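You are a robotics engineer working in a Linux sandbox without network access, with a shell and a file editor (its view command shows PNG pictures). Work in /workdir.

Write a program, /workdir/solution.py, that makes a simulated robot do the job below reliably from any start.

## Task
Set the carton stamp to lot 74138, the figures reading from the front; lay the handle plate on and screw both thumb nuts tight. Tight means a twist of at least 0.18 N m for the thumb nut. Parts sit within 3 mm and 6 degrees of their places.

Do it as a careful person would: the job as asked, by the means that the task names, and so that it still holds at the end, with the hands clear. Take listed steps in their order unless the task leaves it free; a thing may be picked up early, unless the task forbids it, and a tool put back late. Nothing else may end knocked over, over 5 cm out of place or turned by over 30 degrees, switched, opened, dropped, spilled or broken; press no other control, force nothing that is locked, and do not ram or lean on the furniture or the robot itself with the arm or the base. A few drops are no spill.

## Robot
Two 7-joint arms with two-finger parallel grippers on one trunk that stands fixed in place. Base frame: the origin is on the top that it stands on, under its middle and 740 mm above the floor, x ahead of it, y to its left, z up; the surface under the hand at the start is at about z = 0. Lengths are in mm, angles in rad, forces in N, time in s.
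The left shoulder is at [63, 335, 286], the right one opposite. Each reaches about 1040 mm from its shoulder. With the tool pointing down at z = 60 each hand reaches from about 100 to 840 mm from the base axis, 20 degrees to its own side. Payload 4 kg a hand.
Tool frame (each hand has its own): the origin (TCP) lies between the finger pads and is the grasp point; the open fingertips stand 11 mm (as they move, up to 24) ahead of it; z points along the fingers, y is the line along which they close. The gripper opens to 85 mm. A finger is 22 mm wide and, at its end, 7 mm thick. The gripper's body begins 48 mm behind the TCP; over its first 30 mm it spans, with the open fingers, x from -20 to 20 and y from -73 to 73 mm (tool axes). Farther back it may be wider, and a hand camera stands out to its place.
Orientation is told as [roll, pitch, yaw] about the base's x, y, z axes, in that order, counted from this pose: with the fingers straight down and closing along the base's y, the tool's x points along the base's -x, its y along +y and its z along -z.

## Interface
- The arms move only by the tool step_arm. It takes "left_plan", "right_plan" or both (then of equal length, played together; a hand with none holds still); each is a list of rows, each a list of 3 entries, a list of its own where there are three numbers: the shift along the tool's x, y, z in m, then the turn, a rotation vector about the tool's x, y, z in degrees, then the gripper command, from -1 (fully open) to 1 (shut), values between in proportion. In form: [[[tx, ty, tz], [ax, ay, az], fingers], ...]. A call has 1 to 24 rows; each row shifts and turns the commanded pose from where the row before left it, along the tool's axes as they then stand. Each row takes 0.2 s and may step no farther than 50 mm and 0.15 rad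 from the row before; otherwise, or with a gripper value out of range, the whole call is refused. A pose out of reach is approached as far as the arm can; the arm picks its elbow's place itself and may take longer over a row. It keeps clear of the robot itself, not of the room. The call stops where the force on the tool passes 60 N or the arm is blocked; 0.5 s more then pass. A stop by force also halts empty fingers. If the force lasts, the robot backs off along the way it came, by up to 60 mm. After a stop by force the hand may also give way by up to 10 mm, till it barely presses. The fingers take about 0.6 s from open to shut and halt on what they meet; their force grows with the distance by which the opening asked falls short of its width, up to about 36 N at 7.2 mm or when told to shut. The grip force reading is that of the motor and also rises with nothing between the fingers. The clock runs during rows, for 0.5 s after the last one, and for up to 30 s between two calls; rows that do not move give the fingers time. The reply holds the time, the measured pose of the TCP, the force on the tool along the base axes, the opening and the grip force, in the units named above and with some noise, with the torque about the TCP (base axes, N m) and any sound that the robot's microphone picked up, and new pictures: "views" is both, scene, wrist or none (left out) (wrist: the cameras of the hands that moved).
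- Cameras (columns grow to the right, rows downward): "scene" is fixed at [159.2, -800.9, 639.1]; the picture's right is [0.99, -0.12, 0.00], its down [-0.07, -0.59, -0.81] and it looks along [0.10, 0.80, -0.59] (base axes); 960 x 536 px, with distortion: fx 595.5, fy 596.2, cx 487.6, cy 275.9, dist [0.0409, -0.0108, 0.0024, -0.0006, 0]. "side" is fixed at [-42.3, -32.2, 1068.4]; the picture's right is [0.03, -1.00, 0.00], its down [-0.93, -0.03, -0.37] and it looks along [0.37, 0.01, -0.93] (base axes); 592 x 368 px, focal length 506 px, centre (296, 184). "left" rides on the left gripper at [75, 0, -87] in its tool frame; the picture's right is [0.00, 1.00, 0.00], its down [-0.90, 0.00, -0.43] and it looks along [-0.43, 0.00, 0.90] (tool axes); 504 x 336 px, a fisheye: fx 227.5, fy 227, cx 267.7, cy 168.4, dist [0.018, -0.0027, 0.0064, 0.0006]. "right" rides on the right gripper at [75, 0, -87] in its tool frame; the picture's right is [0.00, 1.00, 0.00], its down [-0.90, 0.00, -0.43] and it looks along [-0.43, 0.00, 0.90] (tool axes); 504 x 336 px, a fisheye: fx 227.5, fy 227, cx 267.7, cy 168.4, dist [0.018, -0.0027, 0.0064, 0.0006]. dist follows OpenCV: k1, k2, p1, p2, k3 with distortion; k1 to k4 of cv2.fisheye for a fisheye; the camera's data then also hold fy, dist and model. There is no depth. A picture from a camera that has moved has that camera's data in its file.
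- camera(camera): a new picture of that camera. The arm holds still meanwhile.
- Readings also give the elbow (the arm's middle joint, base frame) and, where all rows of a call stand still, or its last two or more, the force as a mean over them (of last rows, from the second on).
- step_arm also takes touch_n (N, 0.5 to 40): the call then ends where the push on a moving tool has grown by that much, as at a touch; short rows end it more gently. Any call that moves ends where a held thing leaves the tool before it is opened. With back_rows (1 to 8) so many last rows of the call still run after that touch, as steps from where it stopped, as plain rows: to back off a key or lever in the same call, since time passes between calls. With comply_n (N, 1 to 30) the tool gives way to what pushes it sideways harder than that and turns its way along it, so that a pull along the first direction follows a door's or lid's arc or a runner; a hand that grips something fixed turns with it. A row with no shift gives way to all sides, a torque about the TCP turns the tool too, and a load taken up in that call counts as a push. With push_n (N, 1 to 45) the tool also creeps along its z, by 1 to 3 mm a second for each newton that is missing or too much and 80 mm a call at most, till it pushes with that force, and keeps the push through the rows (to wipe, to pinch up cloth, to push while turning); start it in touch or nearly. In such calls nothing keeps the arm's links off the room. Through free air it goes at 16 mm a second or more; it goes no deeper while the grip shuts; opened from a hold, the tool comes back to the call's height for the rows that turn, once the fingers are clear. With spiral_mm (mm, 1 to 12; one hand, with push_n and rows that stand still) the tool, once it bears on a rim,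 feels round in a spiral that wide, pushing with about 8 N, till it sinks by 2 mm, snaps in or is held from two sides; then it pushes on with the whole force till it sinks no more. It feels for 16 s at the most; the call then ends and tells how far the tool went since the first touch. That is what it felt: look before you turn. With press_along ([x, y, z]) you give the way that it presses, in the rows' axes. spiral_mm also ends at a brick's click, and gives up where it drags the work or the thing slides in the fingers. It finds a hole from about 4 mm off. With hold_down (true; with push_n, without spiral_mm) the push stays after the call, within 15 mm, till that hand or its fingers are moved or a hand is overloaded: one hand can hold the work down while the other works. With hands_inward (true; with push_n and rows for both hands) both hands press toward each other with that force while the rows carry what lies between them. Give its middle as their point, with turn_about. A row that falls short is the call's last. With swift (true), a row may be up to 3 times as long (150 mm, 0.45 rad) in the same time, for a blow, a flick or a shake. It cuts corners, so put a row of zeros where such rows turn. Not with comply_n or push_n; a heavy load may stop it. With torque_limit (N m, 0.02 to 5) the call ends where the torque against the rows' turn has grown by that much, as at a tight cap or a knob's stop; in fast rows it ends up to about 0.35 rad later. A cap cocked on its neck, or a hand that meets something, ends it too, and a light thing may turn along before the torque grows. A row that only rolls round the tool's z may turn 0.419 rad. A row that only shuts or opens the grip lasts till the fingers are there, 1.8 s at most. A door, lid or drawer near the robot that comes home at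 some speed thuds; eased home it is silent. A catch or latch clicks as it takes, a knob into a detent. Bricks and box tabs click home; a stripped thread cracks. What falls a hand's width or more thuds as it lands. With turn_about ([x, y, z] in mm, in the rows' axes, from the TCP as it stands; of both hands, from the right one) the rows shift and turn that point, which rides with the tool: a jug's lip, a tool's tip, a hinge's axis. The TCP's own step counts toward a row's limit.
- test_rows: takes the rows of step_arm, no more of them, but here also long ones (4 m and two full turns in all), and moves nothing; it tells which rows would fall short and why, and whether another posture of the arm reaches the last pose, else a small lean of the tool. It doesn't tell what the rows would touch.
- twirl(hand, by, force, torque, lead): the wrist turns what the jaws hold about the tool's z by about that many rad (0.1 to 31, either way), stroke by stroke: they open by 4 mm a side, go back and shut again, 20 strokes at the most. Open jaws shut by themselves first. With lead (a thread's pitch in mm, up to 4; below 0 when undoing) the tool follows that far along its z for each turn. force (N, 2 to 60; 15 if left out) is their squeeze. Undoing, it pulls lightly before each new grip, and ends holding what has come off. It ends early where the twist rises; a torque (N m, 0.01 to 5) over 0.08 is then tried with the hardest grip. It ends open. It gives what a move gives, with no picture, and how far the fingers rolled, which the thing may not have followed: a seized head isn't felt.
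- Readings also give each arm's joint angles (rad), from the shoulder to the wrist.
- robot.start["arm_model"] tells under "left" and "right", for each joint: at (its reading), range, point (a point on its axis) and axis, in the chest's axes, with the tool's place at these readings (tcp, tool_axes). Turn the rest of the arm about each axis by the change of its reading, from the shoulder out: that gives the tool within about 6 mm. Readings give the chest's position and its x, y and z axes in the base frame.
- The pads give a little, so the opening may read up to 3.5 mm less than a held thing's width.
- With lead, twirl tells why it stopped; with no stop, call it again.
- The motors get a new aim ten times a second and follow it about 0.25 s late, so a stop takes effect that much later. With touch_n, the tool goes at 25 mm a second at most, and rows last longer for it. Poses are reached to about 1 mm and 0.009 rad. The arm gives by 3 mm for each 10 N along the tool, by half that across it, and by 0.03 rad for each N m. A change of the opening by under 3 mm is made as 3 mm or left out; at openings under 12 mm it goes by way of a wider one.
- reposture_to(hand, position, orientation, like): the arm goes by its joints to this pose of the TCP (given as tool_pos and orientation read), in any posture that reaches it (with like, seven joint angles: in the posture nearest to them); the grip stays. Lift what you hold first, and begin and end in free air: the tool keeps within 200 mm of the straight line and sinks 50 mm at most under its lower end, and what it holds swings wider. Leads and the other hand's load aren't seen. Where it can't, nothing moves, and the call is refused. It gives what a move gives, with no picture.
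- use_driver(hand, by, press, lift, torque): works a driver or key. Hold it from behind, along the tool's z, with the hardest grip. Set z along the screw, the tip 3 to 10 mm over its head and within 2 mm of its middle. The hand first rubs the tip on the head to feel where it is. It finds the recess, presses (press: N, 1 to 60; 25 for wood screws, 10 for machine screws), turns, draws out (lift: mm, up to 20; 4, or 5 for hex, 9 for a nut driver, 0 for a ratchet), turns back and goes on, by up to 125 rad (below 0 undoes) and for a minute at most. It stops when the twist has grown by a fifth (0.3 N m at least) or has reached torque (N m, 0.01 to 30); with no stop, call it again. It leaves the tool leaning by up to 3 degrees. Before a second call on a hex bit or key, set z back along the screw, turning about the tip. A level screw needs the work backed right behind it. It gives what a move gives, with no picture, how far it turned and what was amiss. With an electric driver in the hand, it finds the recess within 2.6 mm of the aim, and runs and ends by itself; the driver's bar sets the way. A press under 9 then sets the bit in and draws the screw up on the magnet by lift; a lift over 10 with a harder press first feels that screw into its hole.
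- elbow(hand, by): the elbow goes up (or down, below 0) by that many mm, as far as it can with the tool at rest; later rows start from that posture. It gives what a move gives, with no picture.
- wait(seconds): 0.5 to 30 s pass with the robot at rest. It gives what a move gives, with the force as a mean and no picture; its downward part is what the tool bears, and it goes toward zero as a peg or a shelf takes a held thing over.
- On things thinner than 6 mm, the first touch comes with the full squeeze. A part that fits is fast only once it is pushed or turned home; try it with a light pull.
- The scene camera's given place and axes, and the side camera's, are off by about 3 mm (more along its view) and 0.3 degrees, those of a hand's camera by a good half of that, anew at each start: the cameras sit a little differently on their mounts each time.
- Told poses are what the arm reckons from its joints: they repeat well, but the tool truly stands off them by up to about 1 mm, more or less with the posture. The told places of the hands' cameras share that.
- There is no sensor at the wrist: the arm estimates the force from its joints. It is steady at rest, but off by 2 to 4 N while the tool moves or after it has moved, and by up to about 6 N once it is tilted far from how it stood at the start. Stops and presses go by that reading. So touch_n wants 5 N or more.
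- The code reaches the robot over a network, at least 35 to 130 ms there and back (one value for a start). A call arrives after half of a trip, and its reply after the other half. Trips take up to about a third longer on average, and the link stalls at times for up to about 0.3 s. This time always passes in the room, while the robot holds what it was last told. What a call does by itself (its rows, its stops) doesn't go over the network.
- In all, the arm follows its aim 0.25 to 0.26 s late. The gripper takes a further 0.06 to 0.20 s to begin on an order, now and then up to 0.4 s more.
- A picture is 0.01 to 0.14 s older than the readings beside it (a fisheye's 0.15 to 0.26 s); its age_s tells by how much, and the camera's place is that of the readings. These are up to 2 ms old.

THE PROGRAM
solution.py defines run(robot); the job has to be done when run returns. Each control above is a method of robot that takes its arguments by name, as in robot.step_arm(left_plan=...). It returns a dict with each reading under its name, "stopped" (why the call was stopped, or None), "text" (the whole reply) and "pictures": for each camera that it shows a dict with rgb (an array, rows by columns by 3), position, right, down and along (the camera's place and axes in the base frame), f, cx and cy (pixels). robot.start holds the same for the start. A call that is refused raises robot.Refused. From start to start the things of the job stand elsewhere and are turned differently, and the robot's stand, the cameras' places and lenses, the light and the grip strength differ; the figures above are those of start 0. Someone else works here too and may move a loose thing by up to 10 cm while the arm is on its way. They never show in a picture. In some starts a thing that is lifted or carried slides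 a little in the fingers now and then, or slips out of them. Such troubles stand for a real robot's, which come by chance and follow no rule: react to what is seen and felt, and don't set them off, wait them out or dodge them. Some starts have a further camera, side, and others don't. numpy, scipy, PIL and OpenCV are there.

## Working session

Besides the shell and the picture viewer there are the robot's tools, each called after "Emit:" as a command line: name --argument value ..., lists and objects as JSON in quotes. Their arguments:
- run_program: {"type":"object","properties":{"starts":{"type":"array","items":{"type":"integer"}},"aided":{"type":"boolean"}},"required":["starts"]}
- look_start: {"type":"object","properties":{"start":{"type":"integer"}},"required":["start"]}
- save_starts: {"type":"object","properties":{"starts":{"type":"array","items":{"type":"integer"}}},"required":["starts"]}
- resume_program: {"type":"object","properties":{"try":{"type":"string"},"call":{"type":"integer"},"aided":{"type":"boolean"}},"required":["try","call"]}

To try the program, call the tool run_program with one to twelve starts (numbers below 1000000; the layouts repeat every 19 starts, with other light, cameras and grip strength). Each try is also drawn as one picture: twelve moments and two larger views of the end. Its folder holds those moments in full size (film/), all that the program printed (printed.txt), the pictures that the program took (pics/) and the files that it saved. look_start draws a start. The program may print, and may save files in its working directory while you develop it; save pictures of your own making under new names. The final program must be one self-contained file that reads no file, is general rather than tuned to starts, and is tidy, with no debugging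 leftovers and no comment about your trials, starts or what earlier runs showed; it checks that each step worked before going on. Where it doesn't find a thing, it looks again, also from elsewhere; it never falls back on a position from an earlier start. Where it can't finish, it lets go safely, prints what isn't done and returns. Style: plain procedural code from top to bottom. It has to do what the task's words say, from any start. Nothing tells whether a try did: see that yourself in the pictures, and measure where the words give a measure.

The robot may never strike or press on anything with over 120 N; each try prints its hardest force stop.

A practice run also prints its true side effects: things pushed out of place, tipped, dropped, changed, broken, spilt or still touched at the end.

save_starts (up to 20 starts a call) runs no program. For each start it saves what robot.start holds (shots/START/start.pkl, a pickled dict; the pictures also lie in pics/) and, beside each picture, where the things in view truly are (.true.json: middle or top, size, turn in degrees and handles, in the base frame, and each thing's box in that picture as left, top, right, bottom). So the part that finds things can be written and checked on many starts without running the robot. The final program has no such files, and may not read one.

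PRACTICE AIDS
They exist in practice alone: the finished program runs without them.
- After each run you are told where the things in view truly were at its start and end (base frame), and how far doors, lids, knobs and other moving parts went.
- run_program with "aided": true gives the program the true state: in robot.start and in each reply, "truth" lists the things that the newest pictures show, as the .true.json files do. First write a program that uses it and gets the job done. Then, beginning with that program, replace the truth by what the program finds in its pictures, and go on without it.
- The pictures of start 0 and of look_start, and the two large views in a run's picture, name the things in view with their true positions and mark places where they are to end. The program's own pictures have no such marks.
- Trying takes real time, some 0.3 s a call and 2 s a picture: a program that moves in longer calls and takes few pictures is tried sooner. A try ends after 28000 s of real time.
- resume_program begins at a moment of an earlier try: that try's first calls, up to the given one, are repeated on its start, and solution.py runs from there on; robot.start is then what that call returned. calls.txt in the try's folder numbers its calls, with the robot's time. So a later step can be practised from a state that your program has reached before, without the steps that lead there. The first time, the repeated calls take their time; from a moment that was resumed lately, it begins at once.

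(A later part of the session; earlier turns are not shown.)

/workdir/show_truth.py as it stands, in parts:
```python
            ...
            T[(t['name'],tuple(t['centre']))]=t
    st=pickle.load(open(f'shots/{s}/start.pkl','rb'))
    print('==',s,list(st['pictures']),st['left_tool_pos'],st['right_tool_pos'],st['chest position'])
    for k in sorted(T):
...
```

```bash
cd /workdir; cat > mk.py <<'E'
import pickle,cv2,numpy as np,sys
def load(s): return pickle.load(open(f'shots/{s}/start.pkl','rb'))
for g in range(5):
    ims=[]
    for s in range(g*4,min(19,g*4+4)):
        st=load(s); im=st['pictures']['side']['rgb']
        im=cv2.resize(im,None,fx=1.6,fy=1.6,interpolation=cv2.INTER_CUBIC)
        cv2.putText(im,str(s),(10,30),0,1,(255,255,0),2)
        ims.append(im)
    while len(ims)<4: ims.append(ims[0]*0)
    cv2.imwrite(f'v_side{g}.png',np.vstack([np.hstack(ims[:2]),np.hstack(ims[2:])])[:,:,::-1])
for s in range(19):
    st=load(s)
    for k,p in st['pictures'].items():
        print(s,k,p['rgb'].shape,{a:b for a,b in p.items() if a!='rgb' and a not in('right','down')})
E
python3 mk.py | head -30
```

```text
0 scene (536, 960, 3) {'position': array([ 159.2, -800.9,  639.1]), 'along': array([ 0.0986,  0.7991, -0.593 ]), 'f': 595.5, 'cx': 487.6, 'cy': 275.9, 'fy': 596.2, 'dist': array([ 0.0409, -0.0108,  0.0024, -0.0006,  0.    ]), 'model': 'radial', 'age_s': 0.034}
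0 right (336, 504, 3) {'position': array([ 370.9, -117.8,  373.4]), 'along': array([ 0.4321,  0.    , -0.9019]), 'f': 227.5, 'cx': 267.7, 'cy': 168.4, 'fy': 227.0, 'dist': array([ 0.018 , -0.0027,  0.0064,  0.0006]), 'model': 'fisheye', 'age_s': 0.186}
0 left (336, 504, 3) {'position': array([448.4, 344.7, 352. ]), 'along': array([ 0.4315,  0.0024, -0.9022]), 'f': 227.5, 'cx': 267.7, 'cy': 168.4, 'fy': 227.0, 'dist': array([ 0.018 , -0.0027,  0.0064,  0.0006]), 'model': 'fisheye', 'age_s': 0.231}
0 side (368, 592, 3) {'position': array([ -42.3,  -32.2, 1068.4]), 'along': array([ 0.3743,  0.013 , -0.9272]), 'f': 505.5, 'cx': 296.0, 'cy': 184.0, 'age_s': 0.074}
1 scene (536, 960, 3) {'position': array([-268.4, -627.8,  709.3]), 'along': array([ 0.5254,  0.5803, -0.6223]), 'f': 642.6, 'cx': 487.6, 'cy': 275.9, 'fy': 643.3, 'dist': array([ 0.0409, -0.0108,  0.0024, -0.0006,  0.    ]), 'model': 'radial', 'age_s': 0.087}
1 right (336, 504, 3) {'position': array([ 355.8, -162.9,  343.4]), 'along': array([ 4.310e-01, -3.000e-04, -9.024e-01]), 'f': 227.5, 'cx': 267.7, 'cy': 168.4, 'fy': 227.0, 'dist': array([ 0.018 , -0.0027,  0.0064,  0.0006]), 'model': 'fisheye', 'age_s': 0.175}
1 left (336, 504, 3) {'position': array([308.5, 254.8, 391.8]), 'along': array([ 4.314e-01,  5.000e-04, -9.022e-01]), 'f': 227.5, 'cx': 267.7, 'cy': 168.4, 'fy': 227.0, 'dist': array([ 0.018 , -0.0027,  0.0064,  0.0006]), 'model': 'fisheye', 'age_s': 0.257}
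1 side (368, 592, 3) {'position': array([ -655. , -1104.7,  1140.1]), 'along': array([ 0.5248,  0.6129, -0.5907]), 'f': 505.5, 'cx': 296.0, 'cy': 184.0, 'age_s': 0.106}
2 scene (536, 960, 3) {'position': array([-101.5,    2.7,  801.9]), 'along': array([ 0.3942,  0.0183, -0.9189]), 'f': 344.3, 'cx': 487.6, 'cy': 275.9, 'fy': 344.7, 'dist': array([ 0.0409, -0.0108,  0.0024, -0.0006,  0.    ]), 'model': 'radial', 'age_s': 0.041}
2 right (336, 504, 3) {'position': array([302.4,   5.4, 403.4]), 'along': array([ 4.299e-01,  7.000e-04, -9.029e-01]), 'f': 227.5, 'cx': 267.7, 'cy': 168.4, 'fy': 227.0, 'dist': array([ 0.018 , -0.0027,  0.0064,  0.0006]), 'model': 'fisheye', 'age_s': 0.213}
2 left (336, 504, 3) {'position': array([326. , 481.7, 372.3]), 'along': array([ 4.284e-01, -7.000e-04, -9.036e-01]), 'f': 227.5, 'cx': 267.7, 'cy': 168.4, 'fy': 227.0, 'dist': array([ 0.018 , -0.0027,  0.0064,  0.0006]), 'model': 'fisheye', 'age_s': 0.244}
2 side (368, 592, 3) {'position': array([ 442.6, -748.4,  666.6]), 'along': array([-0.1955,  0.7495, -0.6325]), 'f': 393.6, 'cx': 296.0, 'cy': 184.0, 'age_s': 0.049}
3 scene (536, 960, 3) {'position': array([-162.7, -613.4,  767.9]), 'along': array([ 0.4396,  0.5739, -0.691 ]), 'f': 566.7, 'cx': 487.6, 'cy': 275.9, 'fy': 567.4, 'dist': array([ 0.0409, -0.0108,  0.0024, -0.0006,  0.    ]), 'model': 'radial', 'age_s': 0.078}
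3 right (336, 504, 3) {'position': array([376.2, -92. , 357.2]), 'along': array([ 4.315e-01,  7.000e-04, -9.021e-01]), 'f': 227.5, 'cx': 267.7, 'cy': 168.4, 'fy': 227.0, 'dist': array([ 0.018 , -0.0027,  0.0064,  0.0006]), 'model': 'fisheye', 'age_s': 0.195}
3 left (336, 504, 3) {'position': array([326.6, 224.2, 421.6]), 'along': array([ 4.330e-01,  2.000e-04, -9.014e-01]), 'f': 227.5, 'cx': 267.7, 'cy': 168.4, 'fy': 227.0, 'dist': array([ 0.018 , -0.0027,  0.0064,  0.0006]), 'model': 'fisheye', 'age_s': 0.205}
3 side (368, 592, 3) {'position': array([  418.6, -1058.5,   884.8]), 'along': array([-0.1144,  0.7758, -0.6205]), 'f': 505.5, 'cx': 296.0, 'cy': 184.0, 'age_s': 0.104}
4 scene (536, 960, 3) {'position': array([  373.3, -1066.8,  1088.3]), 'along': array([-0.1333,  0.6737, -0.7268]), 'f': 671.8, 'cx': 487.6, 'cy': 275.9, 'fy': 672.6, 'dist': array([ 0.0409, -0.0108,  0.0024, -0.0006,  0.    ]), 'model': 'radial', 'age_s': 0.13}
4 right (336, 504, 3) {'position': array([298.6, -37.7, 405.6]), 'along': array([ 0.4292,  0.001 , -0.9032]), 'f': 227.5, 'cx': 267.7, 'cy': 168.4, 'fy': 227.0, 'dist': array([ 0.018 , -0.0027,  0.0064,  0.0006]), 'model': 'fisheye', 'age_s': 0.245}
4 left (336, 504, 3) {'position': array([392.9, 389.1, 372.9]), 'along': array([ 0.4295, -0.0017, -0.903 ]), 'f': 227.5, 'cx': 267.7, 'cy': 168.4, 'fy': 227.0, 'dist': array([ 0.018 , -0.0027,  0.0064,  0.0006]), 'model': 'fisheye', 'age_s': 0.192}
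4 side (368, 592, 3) {'position': array([ -89.5,  138.8, 1124.5]), 'along': array([ 0.2251, -0.1191, -0.967 ]), 'f': 396.6, 'cx': 296.0, 'cy': 184.0, 'age_s': 0.133}
5 scene (536, 960, 3) {'position': array([-590.4, -773.9,  861. ]), 'along': array([ 0.6414,  0.5542, -0.5305]), 'f': 725.5, 'cx': 487.6, 'cy': 275.9, 'fy': 726.3, 'dist': array([ 0.0409, -0.0108,  0.0024, -0.0006,  0.    ]), 'model': 'radial', 'age_s': 0.031}
5 right (336, 504, 3) {'position': array([379.9, -55.5, 359.2]), 'along': array([ 4.306e-01, -3.000e-04, -9.026e-01]), 'f': 227.5, 'cx': 267.7, 'cy': 168.4, 'fy': 227.0, 'dist': array([ 0.018 , -0.0027,  0.0064,  0.0006]), 'model': 'fisheye', 'age_s': 0.21}
5 left (336, 504, 3) {'position': array([365.2, 317.7, 390.2]), 'along': array([ 4.293e-01, -3.000e-04, -9.032e-01]), 'f': 227.5, 'cx': 267.7, 'cy': 168.4, 'fy': 227.0, 'dist': array([ 0.018 , -0.0027,  0.0064,  0.0006]), 'model': 'fisheye', 'age_s': 0.202}
5 side (368, 592, 3) {'position': array([ 470.9, -788.9,  676.2]), 'along': array([-0.2247,  0.7373, -0.6371]), 'f': 374.1, 'cx': 296.0, 'cy': 184.0, 'age_s': 0.038}
6 scene (536, 960, 3) {'position': array([1.000e-01, 3.541e+02, 9.021e+02]), 'along': array([ 0.3422, -0.3913, -0.8542]), 'f': 562.4, 'cx': 487.6, 'cy': 275.9, 'fy': 563.1, 'dist': array([ 0.0409, -0.0108,  0.0024, -0.0006,  0.    ]), 'model': 'radial', 'age_s': 0.042}
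6 right (336, 504, 3) {'position': array([ 366.8, -130.8,  404.3]), 'along': array([ 0.4304,  0.0025, -0.9027]), 'f': 227.5, 'cx': 267.7, 'cy': 168.4, 'fy': 227.0, 'dist': array([ 0.018 , -0.0027,  0.0064,  0.0006]), 'model': 'fisheye', 'age_s': 0.247}
6 left (336, 504, 3) {'position': array([413. , 237.9, 344.4]), 'along': array([ 4.290e-01,  3.000e-04, -9.033e-01]), 'f': 227.5, 'cx': 267.7, 'cy': 168.4, 'fy': 227.0, 'dist': array([ 0.018 , -0.0027,  0.0064,  0.0006]), 'model': 'fisheye', 'age_s': 0.188}
6 side (368, 592, 3) {'position': array([ 365. , -734. ,  827.7]), 'along': array([-0.1182,  0.6168, -0.7782]), 'f': 336.3, 'cx': 296.0, 'cy': 184.0, 'age_s': 0.043}
7 scene (536, 960, 3) {'position': array([ 128.6, -730. ,  635. ]), 'along': array([ 0.1599,  0.7903, -0.5914]), 'f': 580.0, 'cx': 487.6, 'cy': 275.9, 'fy': 580.7, 'dist': array([ 0.0409, -0.0108,  0.0024, -0.0006,  0.    ]), 'model': 'radial', 'age_s': 0.057}
7 right (336, 504, 3) {'position': array([298.4,  35.5, 425.1]), 'along': array([ 0.4303,  0.0011, -0.9027]), 'f': 227.5, 'cx': 267.7, 'cy': 168.4, 'fy': 227.0, 'dist': array([ 0.018 , -0.0027,  0.0064,  0.0006]), 'model': 'fisheye', 'age_s': 0.219}Traceback (most recent call last):
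  File "/workdir/mk.py", line 15, in <module>
    print(s,k,p['rgb'].shape,{a:b for a,b in p.items() if a!='rgb' and a not in('right','down')})
    ~~~~~^^^^^^^^^^^^^^^^^^^^^^^^^^^^^^^^^^^^^^^^^^^^^^^^^^^^^^^^^^^^^^^^^^^^^^^^^^^^^^^^^^^^^^^^
BrokenPipeError: [Errno 32] Broken pipe
```

View /workdir/v_side0.png

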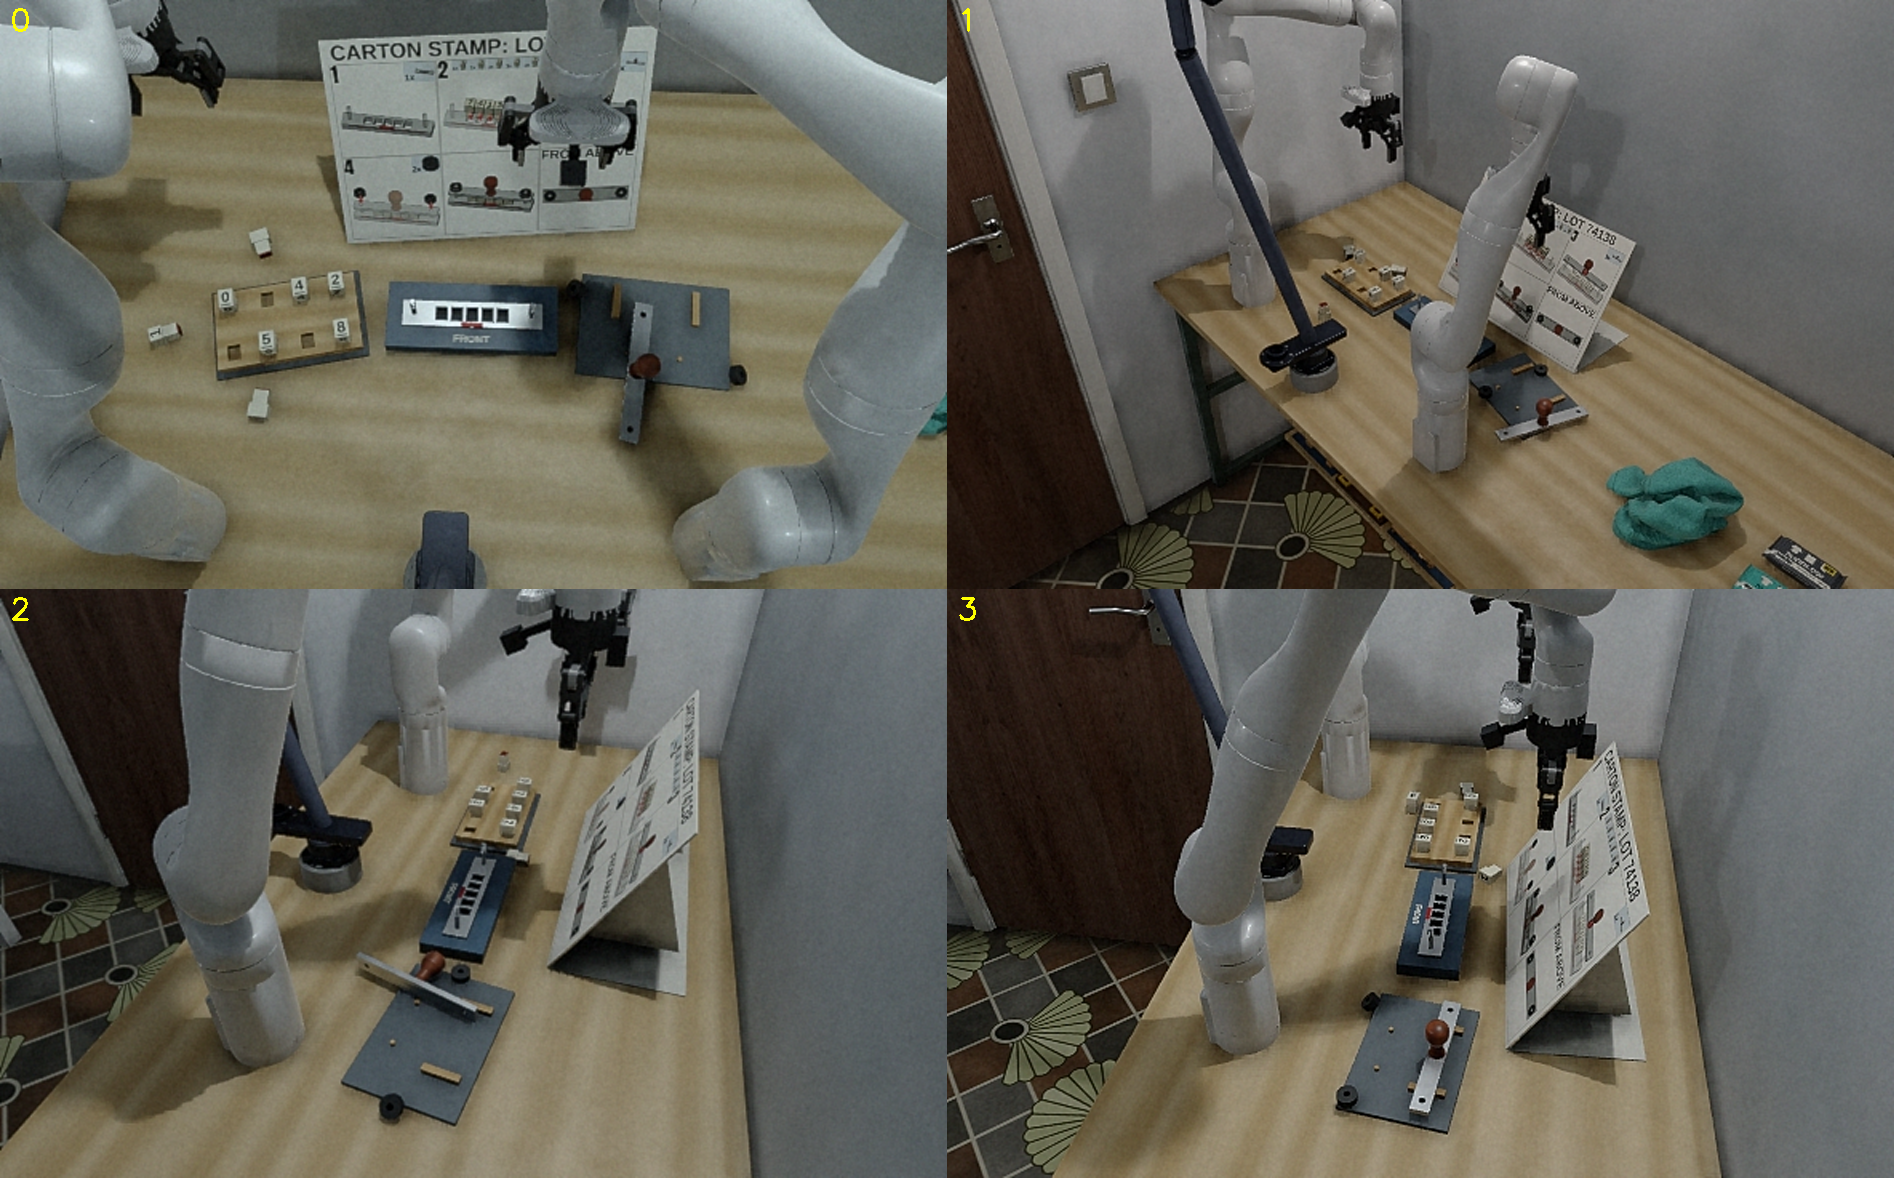

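```bash
cd /workdir; mkdir -p dev; cat > dev/base.py <<'E'
import numpy as np, cv2, pickle
from scipy.spatial.transform import Rotation as Rot
R0=np.diag([-1.,1,-1])
S={}
def ori(rpy): return Rot.from_euler('xyz',rpy).as_matrix()@R0
def down(yaw_deg,pitch_deg=0):
    return Rot.from_euler('z',yaw_deg,degrees=True).as_matrix()@Rot.from_euler('y',pitch_deg,degrees=True).as_matrix()@R0
def init(robot):
    S['robot']=robot; S['r']=robot.start; S['grip']={'left':-1,'right':-1}; S['log']=[]
def pose(h):
    r=S['r']; return np.array(r[h+'_tool_pos'],float),ori(r[h+'_orientation'])
def rows_to(p,R,p1,R1,g,step=45,ang=0.14):
    rv=Rot.from_matrix(R.T@R1).as_rotvec()
    n=max(1,int(np.ceil(np.linalg.norm(p1-p)/step)),int(np.ceil(np.linalg.norm(rv)/ang)))
    rows=[];Rc=R
    for i in range(n):
        rows.append([list(Rc.T@(p1-p)/n/1000),list(np.degrees(rv/n)),g])
        Rc=Rc@Rot.from_rotvec(rv/n).as_matrix()
    return rows
def move(h,p1,R1=None,g=None,step=45,**kw):
    p,R=pose(h)
    if R1 is None:R1=R
    if g is not None:S['grip'][h]=g
    rows=rows_to(p,R,np.array(p1,float),R1,S['grip'][h],step)
    for i in range(0,len(rows),24):
        S['r']=S['robot'].step_arm(**{h+'_plan':rows[i:i+24]},**kw)
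        if S['r']['stopped']: print('stopped',S['r']['stopped']);break
    p,R=pose(h)
    print('move',h,np.round(p1,1),'err',np.round(p-p1,1),np.round(np.degrees(Rot.from_matrix(R@R1.T).as_rotvec()),2),S['r'][h+'_joint angles'],S['r'][h+'_contact_force'])
    return S['r']
def snap(h,tag=''):
    r=S['robot'].camera(camera=h)
    S['log'].append((tag,r))
    return r
def look(h,target,dist,yaw,tilt=0):
    # camera looks at target from dist; tilt = angle of view from straight down
    R=down(yaw,25.5-tilt)
    al=R@np.array([-0.43,0,0.903])
    cam=np.array(target)-dist*al
    move(h,cam-R@np.array([75,0,-87.]),R)
def dump():
    pickle.dump(S['log'],open('log.pkl','wb'))
E
cat > dev/e1.py <<'E'
def run(robot):
    init(robot)
    move('left',[400,380,300]); 
    move('right',[300,-100,300])
    print(snap('right')['text'])
    look('right',[560,-35,140],280,0,55); snap('right','leaflet')
    look('right',[560,80,170],200,0,55); snap('right','leaflet')
    look('right',[560,-120,170],200,0,55); snap('right','leaflet')
    look('right',[540,-35,110],200,0,55); snap('right','leaflet')
    move('right',[300,-50,250],down(0))
    look('right',[348,-20,30],200,0,25); snap('right','holder')
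    look('right',[348,-20,30],160,0,10); snap('right','holder')
    look('right',[348,-20,30],150,0,50); snap('right','holder')
    move('right',[300,-200,250],down(0))
    look('right',[280,-250,30],220,0,25); snap('right','plate')
    look('right',[279,-382,10],150,0,25); snap('right','nut')
    move('right',[350,-300,300],down(0))
    look('left',[333,235,30],250,0,25); snap('left','rack')
    look('left',[310,402,13],140,0,25); snap('left','one')
    look('left',[310,402,13],140,-90,25); snap('left','one')
    move('left',[350,300,200],down(-90))
    look('left',[217,259,10],140,-90,25); snap('left','three')
    move('left',[350,300,200],down(0))
    look('left',[452,289,10],140,0,25); snap('left','seven')
    look('left',[314,154,40],140,0,40); snap('left','eight')
    dump()
E
cat dev/base.py dev/e1.py > solution.py
```

```text
(no output)
```

Emit:
run_program --starts '[0]' --aided true

```text
start 0: the program ran to its end; ended at 46 s after 38 calls; force stops 0; side effects: none; picture: runs/002_start0/film.png
truly, at the start (base frame, mm): figure seven type middle [452.0, 289.0, 10.0], turned 23.0 degrees; figure four type middle [372.0, 218.0, 31.0], turned -78.0 degrees; figure one type middle [310.0, 402.0, 13.0], turned 21.0 degrees; figure three type middle [217.0, 259.0, 10.0], turned 177.0 degrees; figure eight type middle [314.0, 154.0, 31.0], turned -78.0 degrees; handle plate middle [275.0, -249.0, 43.0], turned 172.0 degrees; thumb nut middle [279.0, -382.0, 11.0], turned -65.0 degrees; thumb nut middle [396.0, -166.0, 12.0], turned -125.0 degrees; stamp leaflet middle [575.0, -35.0, 133.0], turned -85.0 degrees; figure zero type middle [352.0, 316.0, 31.0], turned -78.0 degrees; type holder middle [348.0, -20.0, 41.0], turned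 -90.0 degrees; setting cradle middle [348.0, -20.0, 12.0], turned -90.0 degrees; figure two type middle [383.0, 169.0, 31.0], turned -78.0 degrees; type rack middle [333.0, 235.0, 11.0], turned -78.0 degrees; stamp parts board middle [342.0, -274.0, 9.0], turned -95.0 degrees; figure five type middle [293.0, 252.0, 31.0], turned -78.0 degrees
truly, at the end (base frame, mm): figure seven type middle [452.0, 289.0, 10.0], turned 23.0 degrees; figure four type middle [372.0, 218.0, 31.0], turned -78.0 degrees; figure one type middle [310.0, 402.0, 13.0], turned 21.0 degrees; figure three type middle [217.0, 259.0, 10.0], turned 177.0 degrees; figure eight type middle [314.0, 154.0, 31.0], turned -78.0 degrees; handle plate middle [275.0, -249.0, 43.0], turned 172.0 degrees; thumb nut middle [279.0, -382.0, 11.0], turned -65.0 degrees; thumb nut middle [396.0, -166.0, 12.0], turned -125.0 degrees; figure two type middle [383.0, 169.0, 31.0], turned -78.0 degrees; type rack middle [333.0, 235.0, 11.0], turned -78.0 degrees; figure five type middle [293.0, 252.0, 31.0], turned -78.0 degrees; figure zero type middle [352.0, 316.0, 31.0], turned -78.0 degrees; type holder middle [348.0, -20.0, 41.0], turned -90.0 degrees; setting cradle middle [348.0, -20.0, 12.0], turned -90.0 degrees; stamp parts board middle [342.0, -274.0, 9.0], turned -95.0 degrees; stamp leaflet middle [575.0, -35.0, 133.0], turned -85.0 degrees
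ove right [ 504.3 -120.   246. ] err [1.  1.2 0.6] [-0.   -0.12 -0.11] [0.307, 0.272, -0.393, 1.918, 0.703, 0.668, 1.979] [-0.3, 0.7, 0.1]
move right [484.3 -35.  186. ] err [-0.5 -1.4 -0.1] [-0.1  -0.01  0.23] [0.583, 0.443, -0.326, 1.899, 0.92, 0.672, 1.592] [-0.1, 0.8, 0.6]
move right [300 -50 250] err [-0.1  0.1  0.8] [ 0.   -0.11  0.17] [0.354, 0.264, -0.632, 1.801, 0.173, 1.131, 2.101] [0.1, 1.2, 0.7]
move right [337.8 -20.  123.7] err [-0.5 -0.2 -1.1] [ 0.    0.19 -0.23] [0.459, 0.559, -0.534, 1.862, 0.363, 0.827, 1.96] [-0.8, 0.5, 0.1]
move right [369.3 -20.   83.7] err [ 0.1 -0.1  1.1] [ 0.22  0.08 -0.06] [0.309, 0.808, -0.593, 1.618, 0.262, 1.025, 2.194] [-1.3, 0.3, -0.2]
move right [337.5 -20.   78.4] err [ 0.5 -0.4 -0.5] [-0.   -0.19 -0.06] [1.335, 0.548, 0.288, 2.192, 0.831, 0.319, 1.255] [0.4, 1.0, 0.1]
move right [ 300 -200  250] err [-0.7  1.4  0.7] [ 0.   -0.29  0.4 ] [0.323, -0.01, -0.175, 2.066, 0.0, 1.082, 2.651] [-1.0, 3.3, 0.2]
move right [ 261.4 -250.   141.8] err [-0.3 -0.6  1. ] [-0.11  0.3  -0.11] [0.251, 0.086, -0.122, 2.421, 0.012, 0.649, 2.758] [-0.8, 0.6, 1.1]
move right [ 289.9 -382.    58.4] err [-0.  -0.4 -1. ] [0.   0.19 0.  ] [-0.382, 0.417, -0.199, 2.494, 0.323, 0.264, 3.028] [-1.4, 2.9, -0.9]
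move right [ 350 -300  300] err [-1.   0.9  1.3] [-0.4  -0.4  -0.23] [-0.771, -0.007, -0.86, 1.885, 0.002, 1.255, 3.049] [-1.1, 0.2, -1.2]
move left [301.7 235.  169. ] err [-0.2  0.1 -0.3] [ 0.29 -0.1   0.11] [1.593, 0.33, 1.525, 2.299, -0.426, 0.88, -2.93] [-0.6, 0.1, -0.5]
move left [325.1 402.   52.3] err [-0.4 -0.2 -0.4] [-0.11  0.07  0.12] [0.356, 0.578, 0.853, 2.412, -0.941, 0.532, -1.862] [-0.4, -0.5, -1.7]
move left [310.  386.9  52.3] err [ 0.8 -0.3  0.2] [-0.33  0.   -0.3 ] [0.077, 0.454, 0.389, 2.463, -0.579, 0.302, -0.731] [0.0, -0.7, 0.2]
move left [350 300 200] err [-0.2  0.  -0.5] [ 0.29 -0.11 -0.13] [0.752, 0.112, 0.717, 2.154, -0.086, 0.902, -1.553] [-1.2, -1.2, -2.3]
move left [217.  243.9  49.3] err [34.  12.9 38.3] [ 0.02  0.52 -0.01] [-0.513, 0.55, -1.196, 2.527, 0.953, 0.641, -3.047] [-1.3, -0.2, -0.5]
move left [350 300 200] err [ 0.1 -0.1  0.2] [-0.29 -0.29  0.29] [0.974, 0.131, 0.986, 2.159, -0.145, 0.909, -3.049] [-1.2, -1.2, -0.4]
move left [467.1 289.   49.3] err [-0.3  0.5 -0.4] [0.17 0.02 0.11] [0.557, 0.707, 0.672, 1.981, -0.674, 0.698, -2.604] [-0.9, 0.0, -0.8]
move left [318.5 154.   81.9] err [-1.2  0.8  0.8] [-0.11  0.   -0.43] [1.358, 0.429, 0.773, 2.471, -0.791, 0.202, -3.03] [0.3, -0.5, -1.3]
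```

```bash
cd /workdir; ls runs/002_start0 runs/002_start0/pics; head -c 3500 runs/002_start0/printed.txt; cat runs/002_start0/calls.txt | head; cat > dev/mont.py <<'E'
import sys,cv2,numpy as np,glob
def mont(ims,out,cols=2,sc=2.0,labels=None):
    o=[]
    for i,im in enumerate(ims):
        im=cv2.resize(im,None,fx=sc,fy=sc,interpolation=cv2.INTER_CUBIC)
        cv2.putText(im,str(labels[i] if labels else i),(6,22),0,0.7,(0,255,255),2)
        o.append(im)
    H=max(i.shape[0] for i in o);W=max(i.shape[1] for i in o)
    o=[cv2.copyMakeBorder(i,0,H-i.shape[0],0,W-i.shape[1],0) for i in o]
    while len(o)%cols:o.append(o[0]*0)
    cv2.imwrite(out,np.vstack([np.hstack(o[i:i+cols]) for i in range(0,len(o),cols)]))
if __name__=='__main__':
    out=sys.argv[1];cols=int(sys.argv[2]);sc=float(sys.argv[3]);fs=sys.argv[4:]
    mont([cv2.imread(f) for f in fs],out,cols,sc,[f.split('/')[-1] for f in fs])
E
```

```text
runs/002_start0:
calls.txt
film
film.png
log.pkl
pics
printed.txt
solution.py

runs/002_start0/pics:
000_left.json
000_left.png
000_right.json
000_right.png
000_scene.json
000_scene.png
000_side.json
000_side.png
003_right.json
003_right.png
005_right.json
005_right.png
008_right.json
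008_right.png
010_right.json
010_right.png
012_right.json
012_right.png
016_right.json
016_right.png
018_right.json
018_right.png
020_right.json
020_right.png
024_right.json
024_right.png
026_right.json
026_right.png
030_left.json
030_left.png
032_left.json
032_left.png
034_left.json
034_left.png
039_left.json
039_left.png
043_left.json
043_left.png
045_left.json
045_left.png
move left [400 380 300] err [ 0.8 -0.8  0.1] [-0.06 -0.4  -0.  ] [0.641, 0.117, 0.892, 1.798, -0.098, 1.264, -2.864] [-0.9, -1.0, -0.2]
move right [ 300 -100  300] err [-0.3 -0.2  0. ] [-0.11 -0.06  0.06] [0.14, 0.12, -0.693, 1.787, 0.084, 1.262, 2.288] [0.1, 0.1, 0.3]
taken
move right [438.8 -35.  262. ] err [-0.   0.8  0.2] [ 0.1   0.16 -0.06] [0.595, 0.276, -0.396, 1.852, 0.716, 0.855, 1.744] [-1.5, -0.9, 2.2]
move right [504.3  80.  246. ] err [-0.  -0.9  0.1] [ 0.15  0.11 -0.03] [0.717, 0.574, -0.377, 1.449, 0.777, 0.997, 1.744] [-1.0, -1.8, 0.9]
move right [ 504.3 -120.   246. ] err [1.  1.2 0.6] [-0.   -0.12 -0.11] [0.307, 0.272, -0.393, 1.918, 0.703, 0.668, 1.979] [-0.3, 0.7, 0.1]
move right [484.3 -35.  186. ] err [-0.5 -1.4 -0.1] [-0.1  -0.01  0.23] [0.583, 0.443, -0.326, 1.899, 0.92, 0.672, 1.592] [-0.1, 0.8, 0.6]
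move right [300 -50 250] err [-0.1  0.1  0.8] [ 0.   -0.11  0.17] [0.354, 0.264, -0.632, 1.801, 0.173, 1.131, 2.101] [0.1, 1.2, 0.7]
move right [337.8 -20.  123.7] err [-0.5 -0.2 -1.1] [ 0.    0.19 -0.23] [0.459, 0.559, -0.534, 1.862, 0.363, 0.827, 1.96] [-0.8, 0.5, 0.1]
move right [369.3 -20.   83.7] err [ 0.1 -0.1  1.1] [ 0.22  0.08 -0.06] [0.309, 0.808, -0.593, 1.618, 0.262, 1.025, 2.194] [-1.3, 0.3, -0.2]
move right [337.5 -20.   78.4] err [ 0.5 -0.4 -0.5] [-0.   -0.19 -0.06] [1.335, 0.548, 0.288, 2.192, 0.831, 0.319, 1.255] [0.4, 1.0, 0.1]
move right [ 300 -200  250] err [-0.7  1.4  0.7] [ 0.   -0.29  0.4 ] [0.323, -0.01, -0.175, 2.066, 0.0, 1.082, 2.651] [-1.0, 3.3, 0.2]
move right [ 261.4 -250.   141.8] err [-0.3 -0.6  1. ] [-0.11  0.3  -0.11] [0.251, 0.086, -0.122, 2.421, 0.012, 0.649, 2.758] [-0.8, 0.6, 1.1]
move right [ 289.9 -382.    58.4] err [-0.  -0.4 -1. ] [0.   0.19 0.  ] [-0.382, 0.417, -0.199, 2.494, 0.323, 0.264, 3.028] [-1.4, 2.9, -0.9]
move right [ 350 -300  300] err [-1.   0.9  1.3] [-0.4  -0.4  -0.23] [-0.771, -0.007, -0.86, 1.885, 0.002, 1.255, 3.049] [-1.1, 0.2, -1.2]
move left [301.7 235.  169. ] err [-0.2  0.1 -0.3] [ 0.29 -0.1   0.11] [1.593, 0.33, 1.525, 2.299, -0.426, 0.88, -2.93] [-0.6, 0.1, -0.5]
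move left [325.1 402.   52.3] err [-0.4 -0.2 -0.4] [-0.11  0.07  0.12] [0.356, 0.578, 0.853, 2.412, -0.941, 0.532, -1.862] [-0.4, -0.5, -1.7]
move left [310.  386.9  52.3] err [ 0.8 -0.3  0.2] [-0.33  0.   -0.3 ] [0.077, 0.454, 0.389, 2.463, -0.579, 0.302, -0.731] [0.0, -0.7, 0.2]
move left [350 300 200] err [-0.2  0.  -0.5] [ 0.29 -0.11 -0.13] [0.752, 0.112, 0.717, 2.154, -0.086, 0.902, -1.553] [-1.2, -1.2, -2.3]
move left [217.  243.9  49.3] err [34.  12.9 38.3] [ 0.02  0.52 -0.01] [-0.513, 0.55, -1.196, 2.527, 0.953, 0.641, -3.047] [-1.3, -0.2, -0.5]
move left [350 300 200] err [ 0.1 -0.1  0.2] [-0.29 -0.29  0.29] [0.974, 0.131, 0.986, 2.159, -0.145, 0.909, -3.049] [-1.2, -1.2, -0.4]
move left [467.1 289.   49.3] err [-0.3  0.5 -0.4] [0.17 0.02 0.11] [0.557, 0.707, 0.672, 1.981, -0.674, 0.698, -2.604] [-0.9, 0.0, -0.8]
move left [318.5 154.   81.9] err [-1.2  0.8  0.8] [-0.11  0.   -0.43] [1.358, 0.429, 0.773, 2.471, -0.791, 0.202, -3.03] [0.3, -0.5, -1.3]
1 1.2 s step_arm
2 2.7 s step_arm
3 2.8 s camera
4 4.3 s step_arm
5 4.4 s camera
6 6.3 s step_arm
7 6.3 s camera
8 8.6 s step_arm
9 8.7 s camera
10 10.7 s step_arm
```

```bash
cd /workdir; P=runs/002_start0/pics; python3 dev/mont.py v1.png 2 2 $P/{005,008,010,012}_right.png; python3 dev/mont.py v2.png 2 2 $P/{016,018,020,024,026}_right.png $P/030_left.png;  python3 dev/mont.py v3.png 2 2 $P/{032,034,039,043,045}_left.png
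```

```text
(no output)
```

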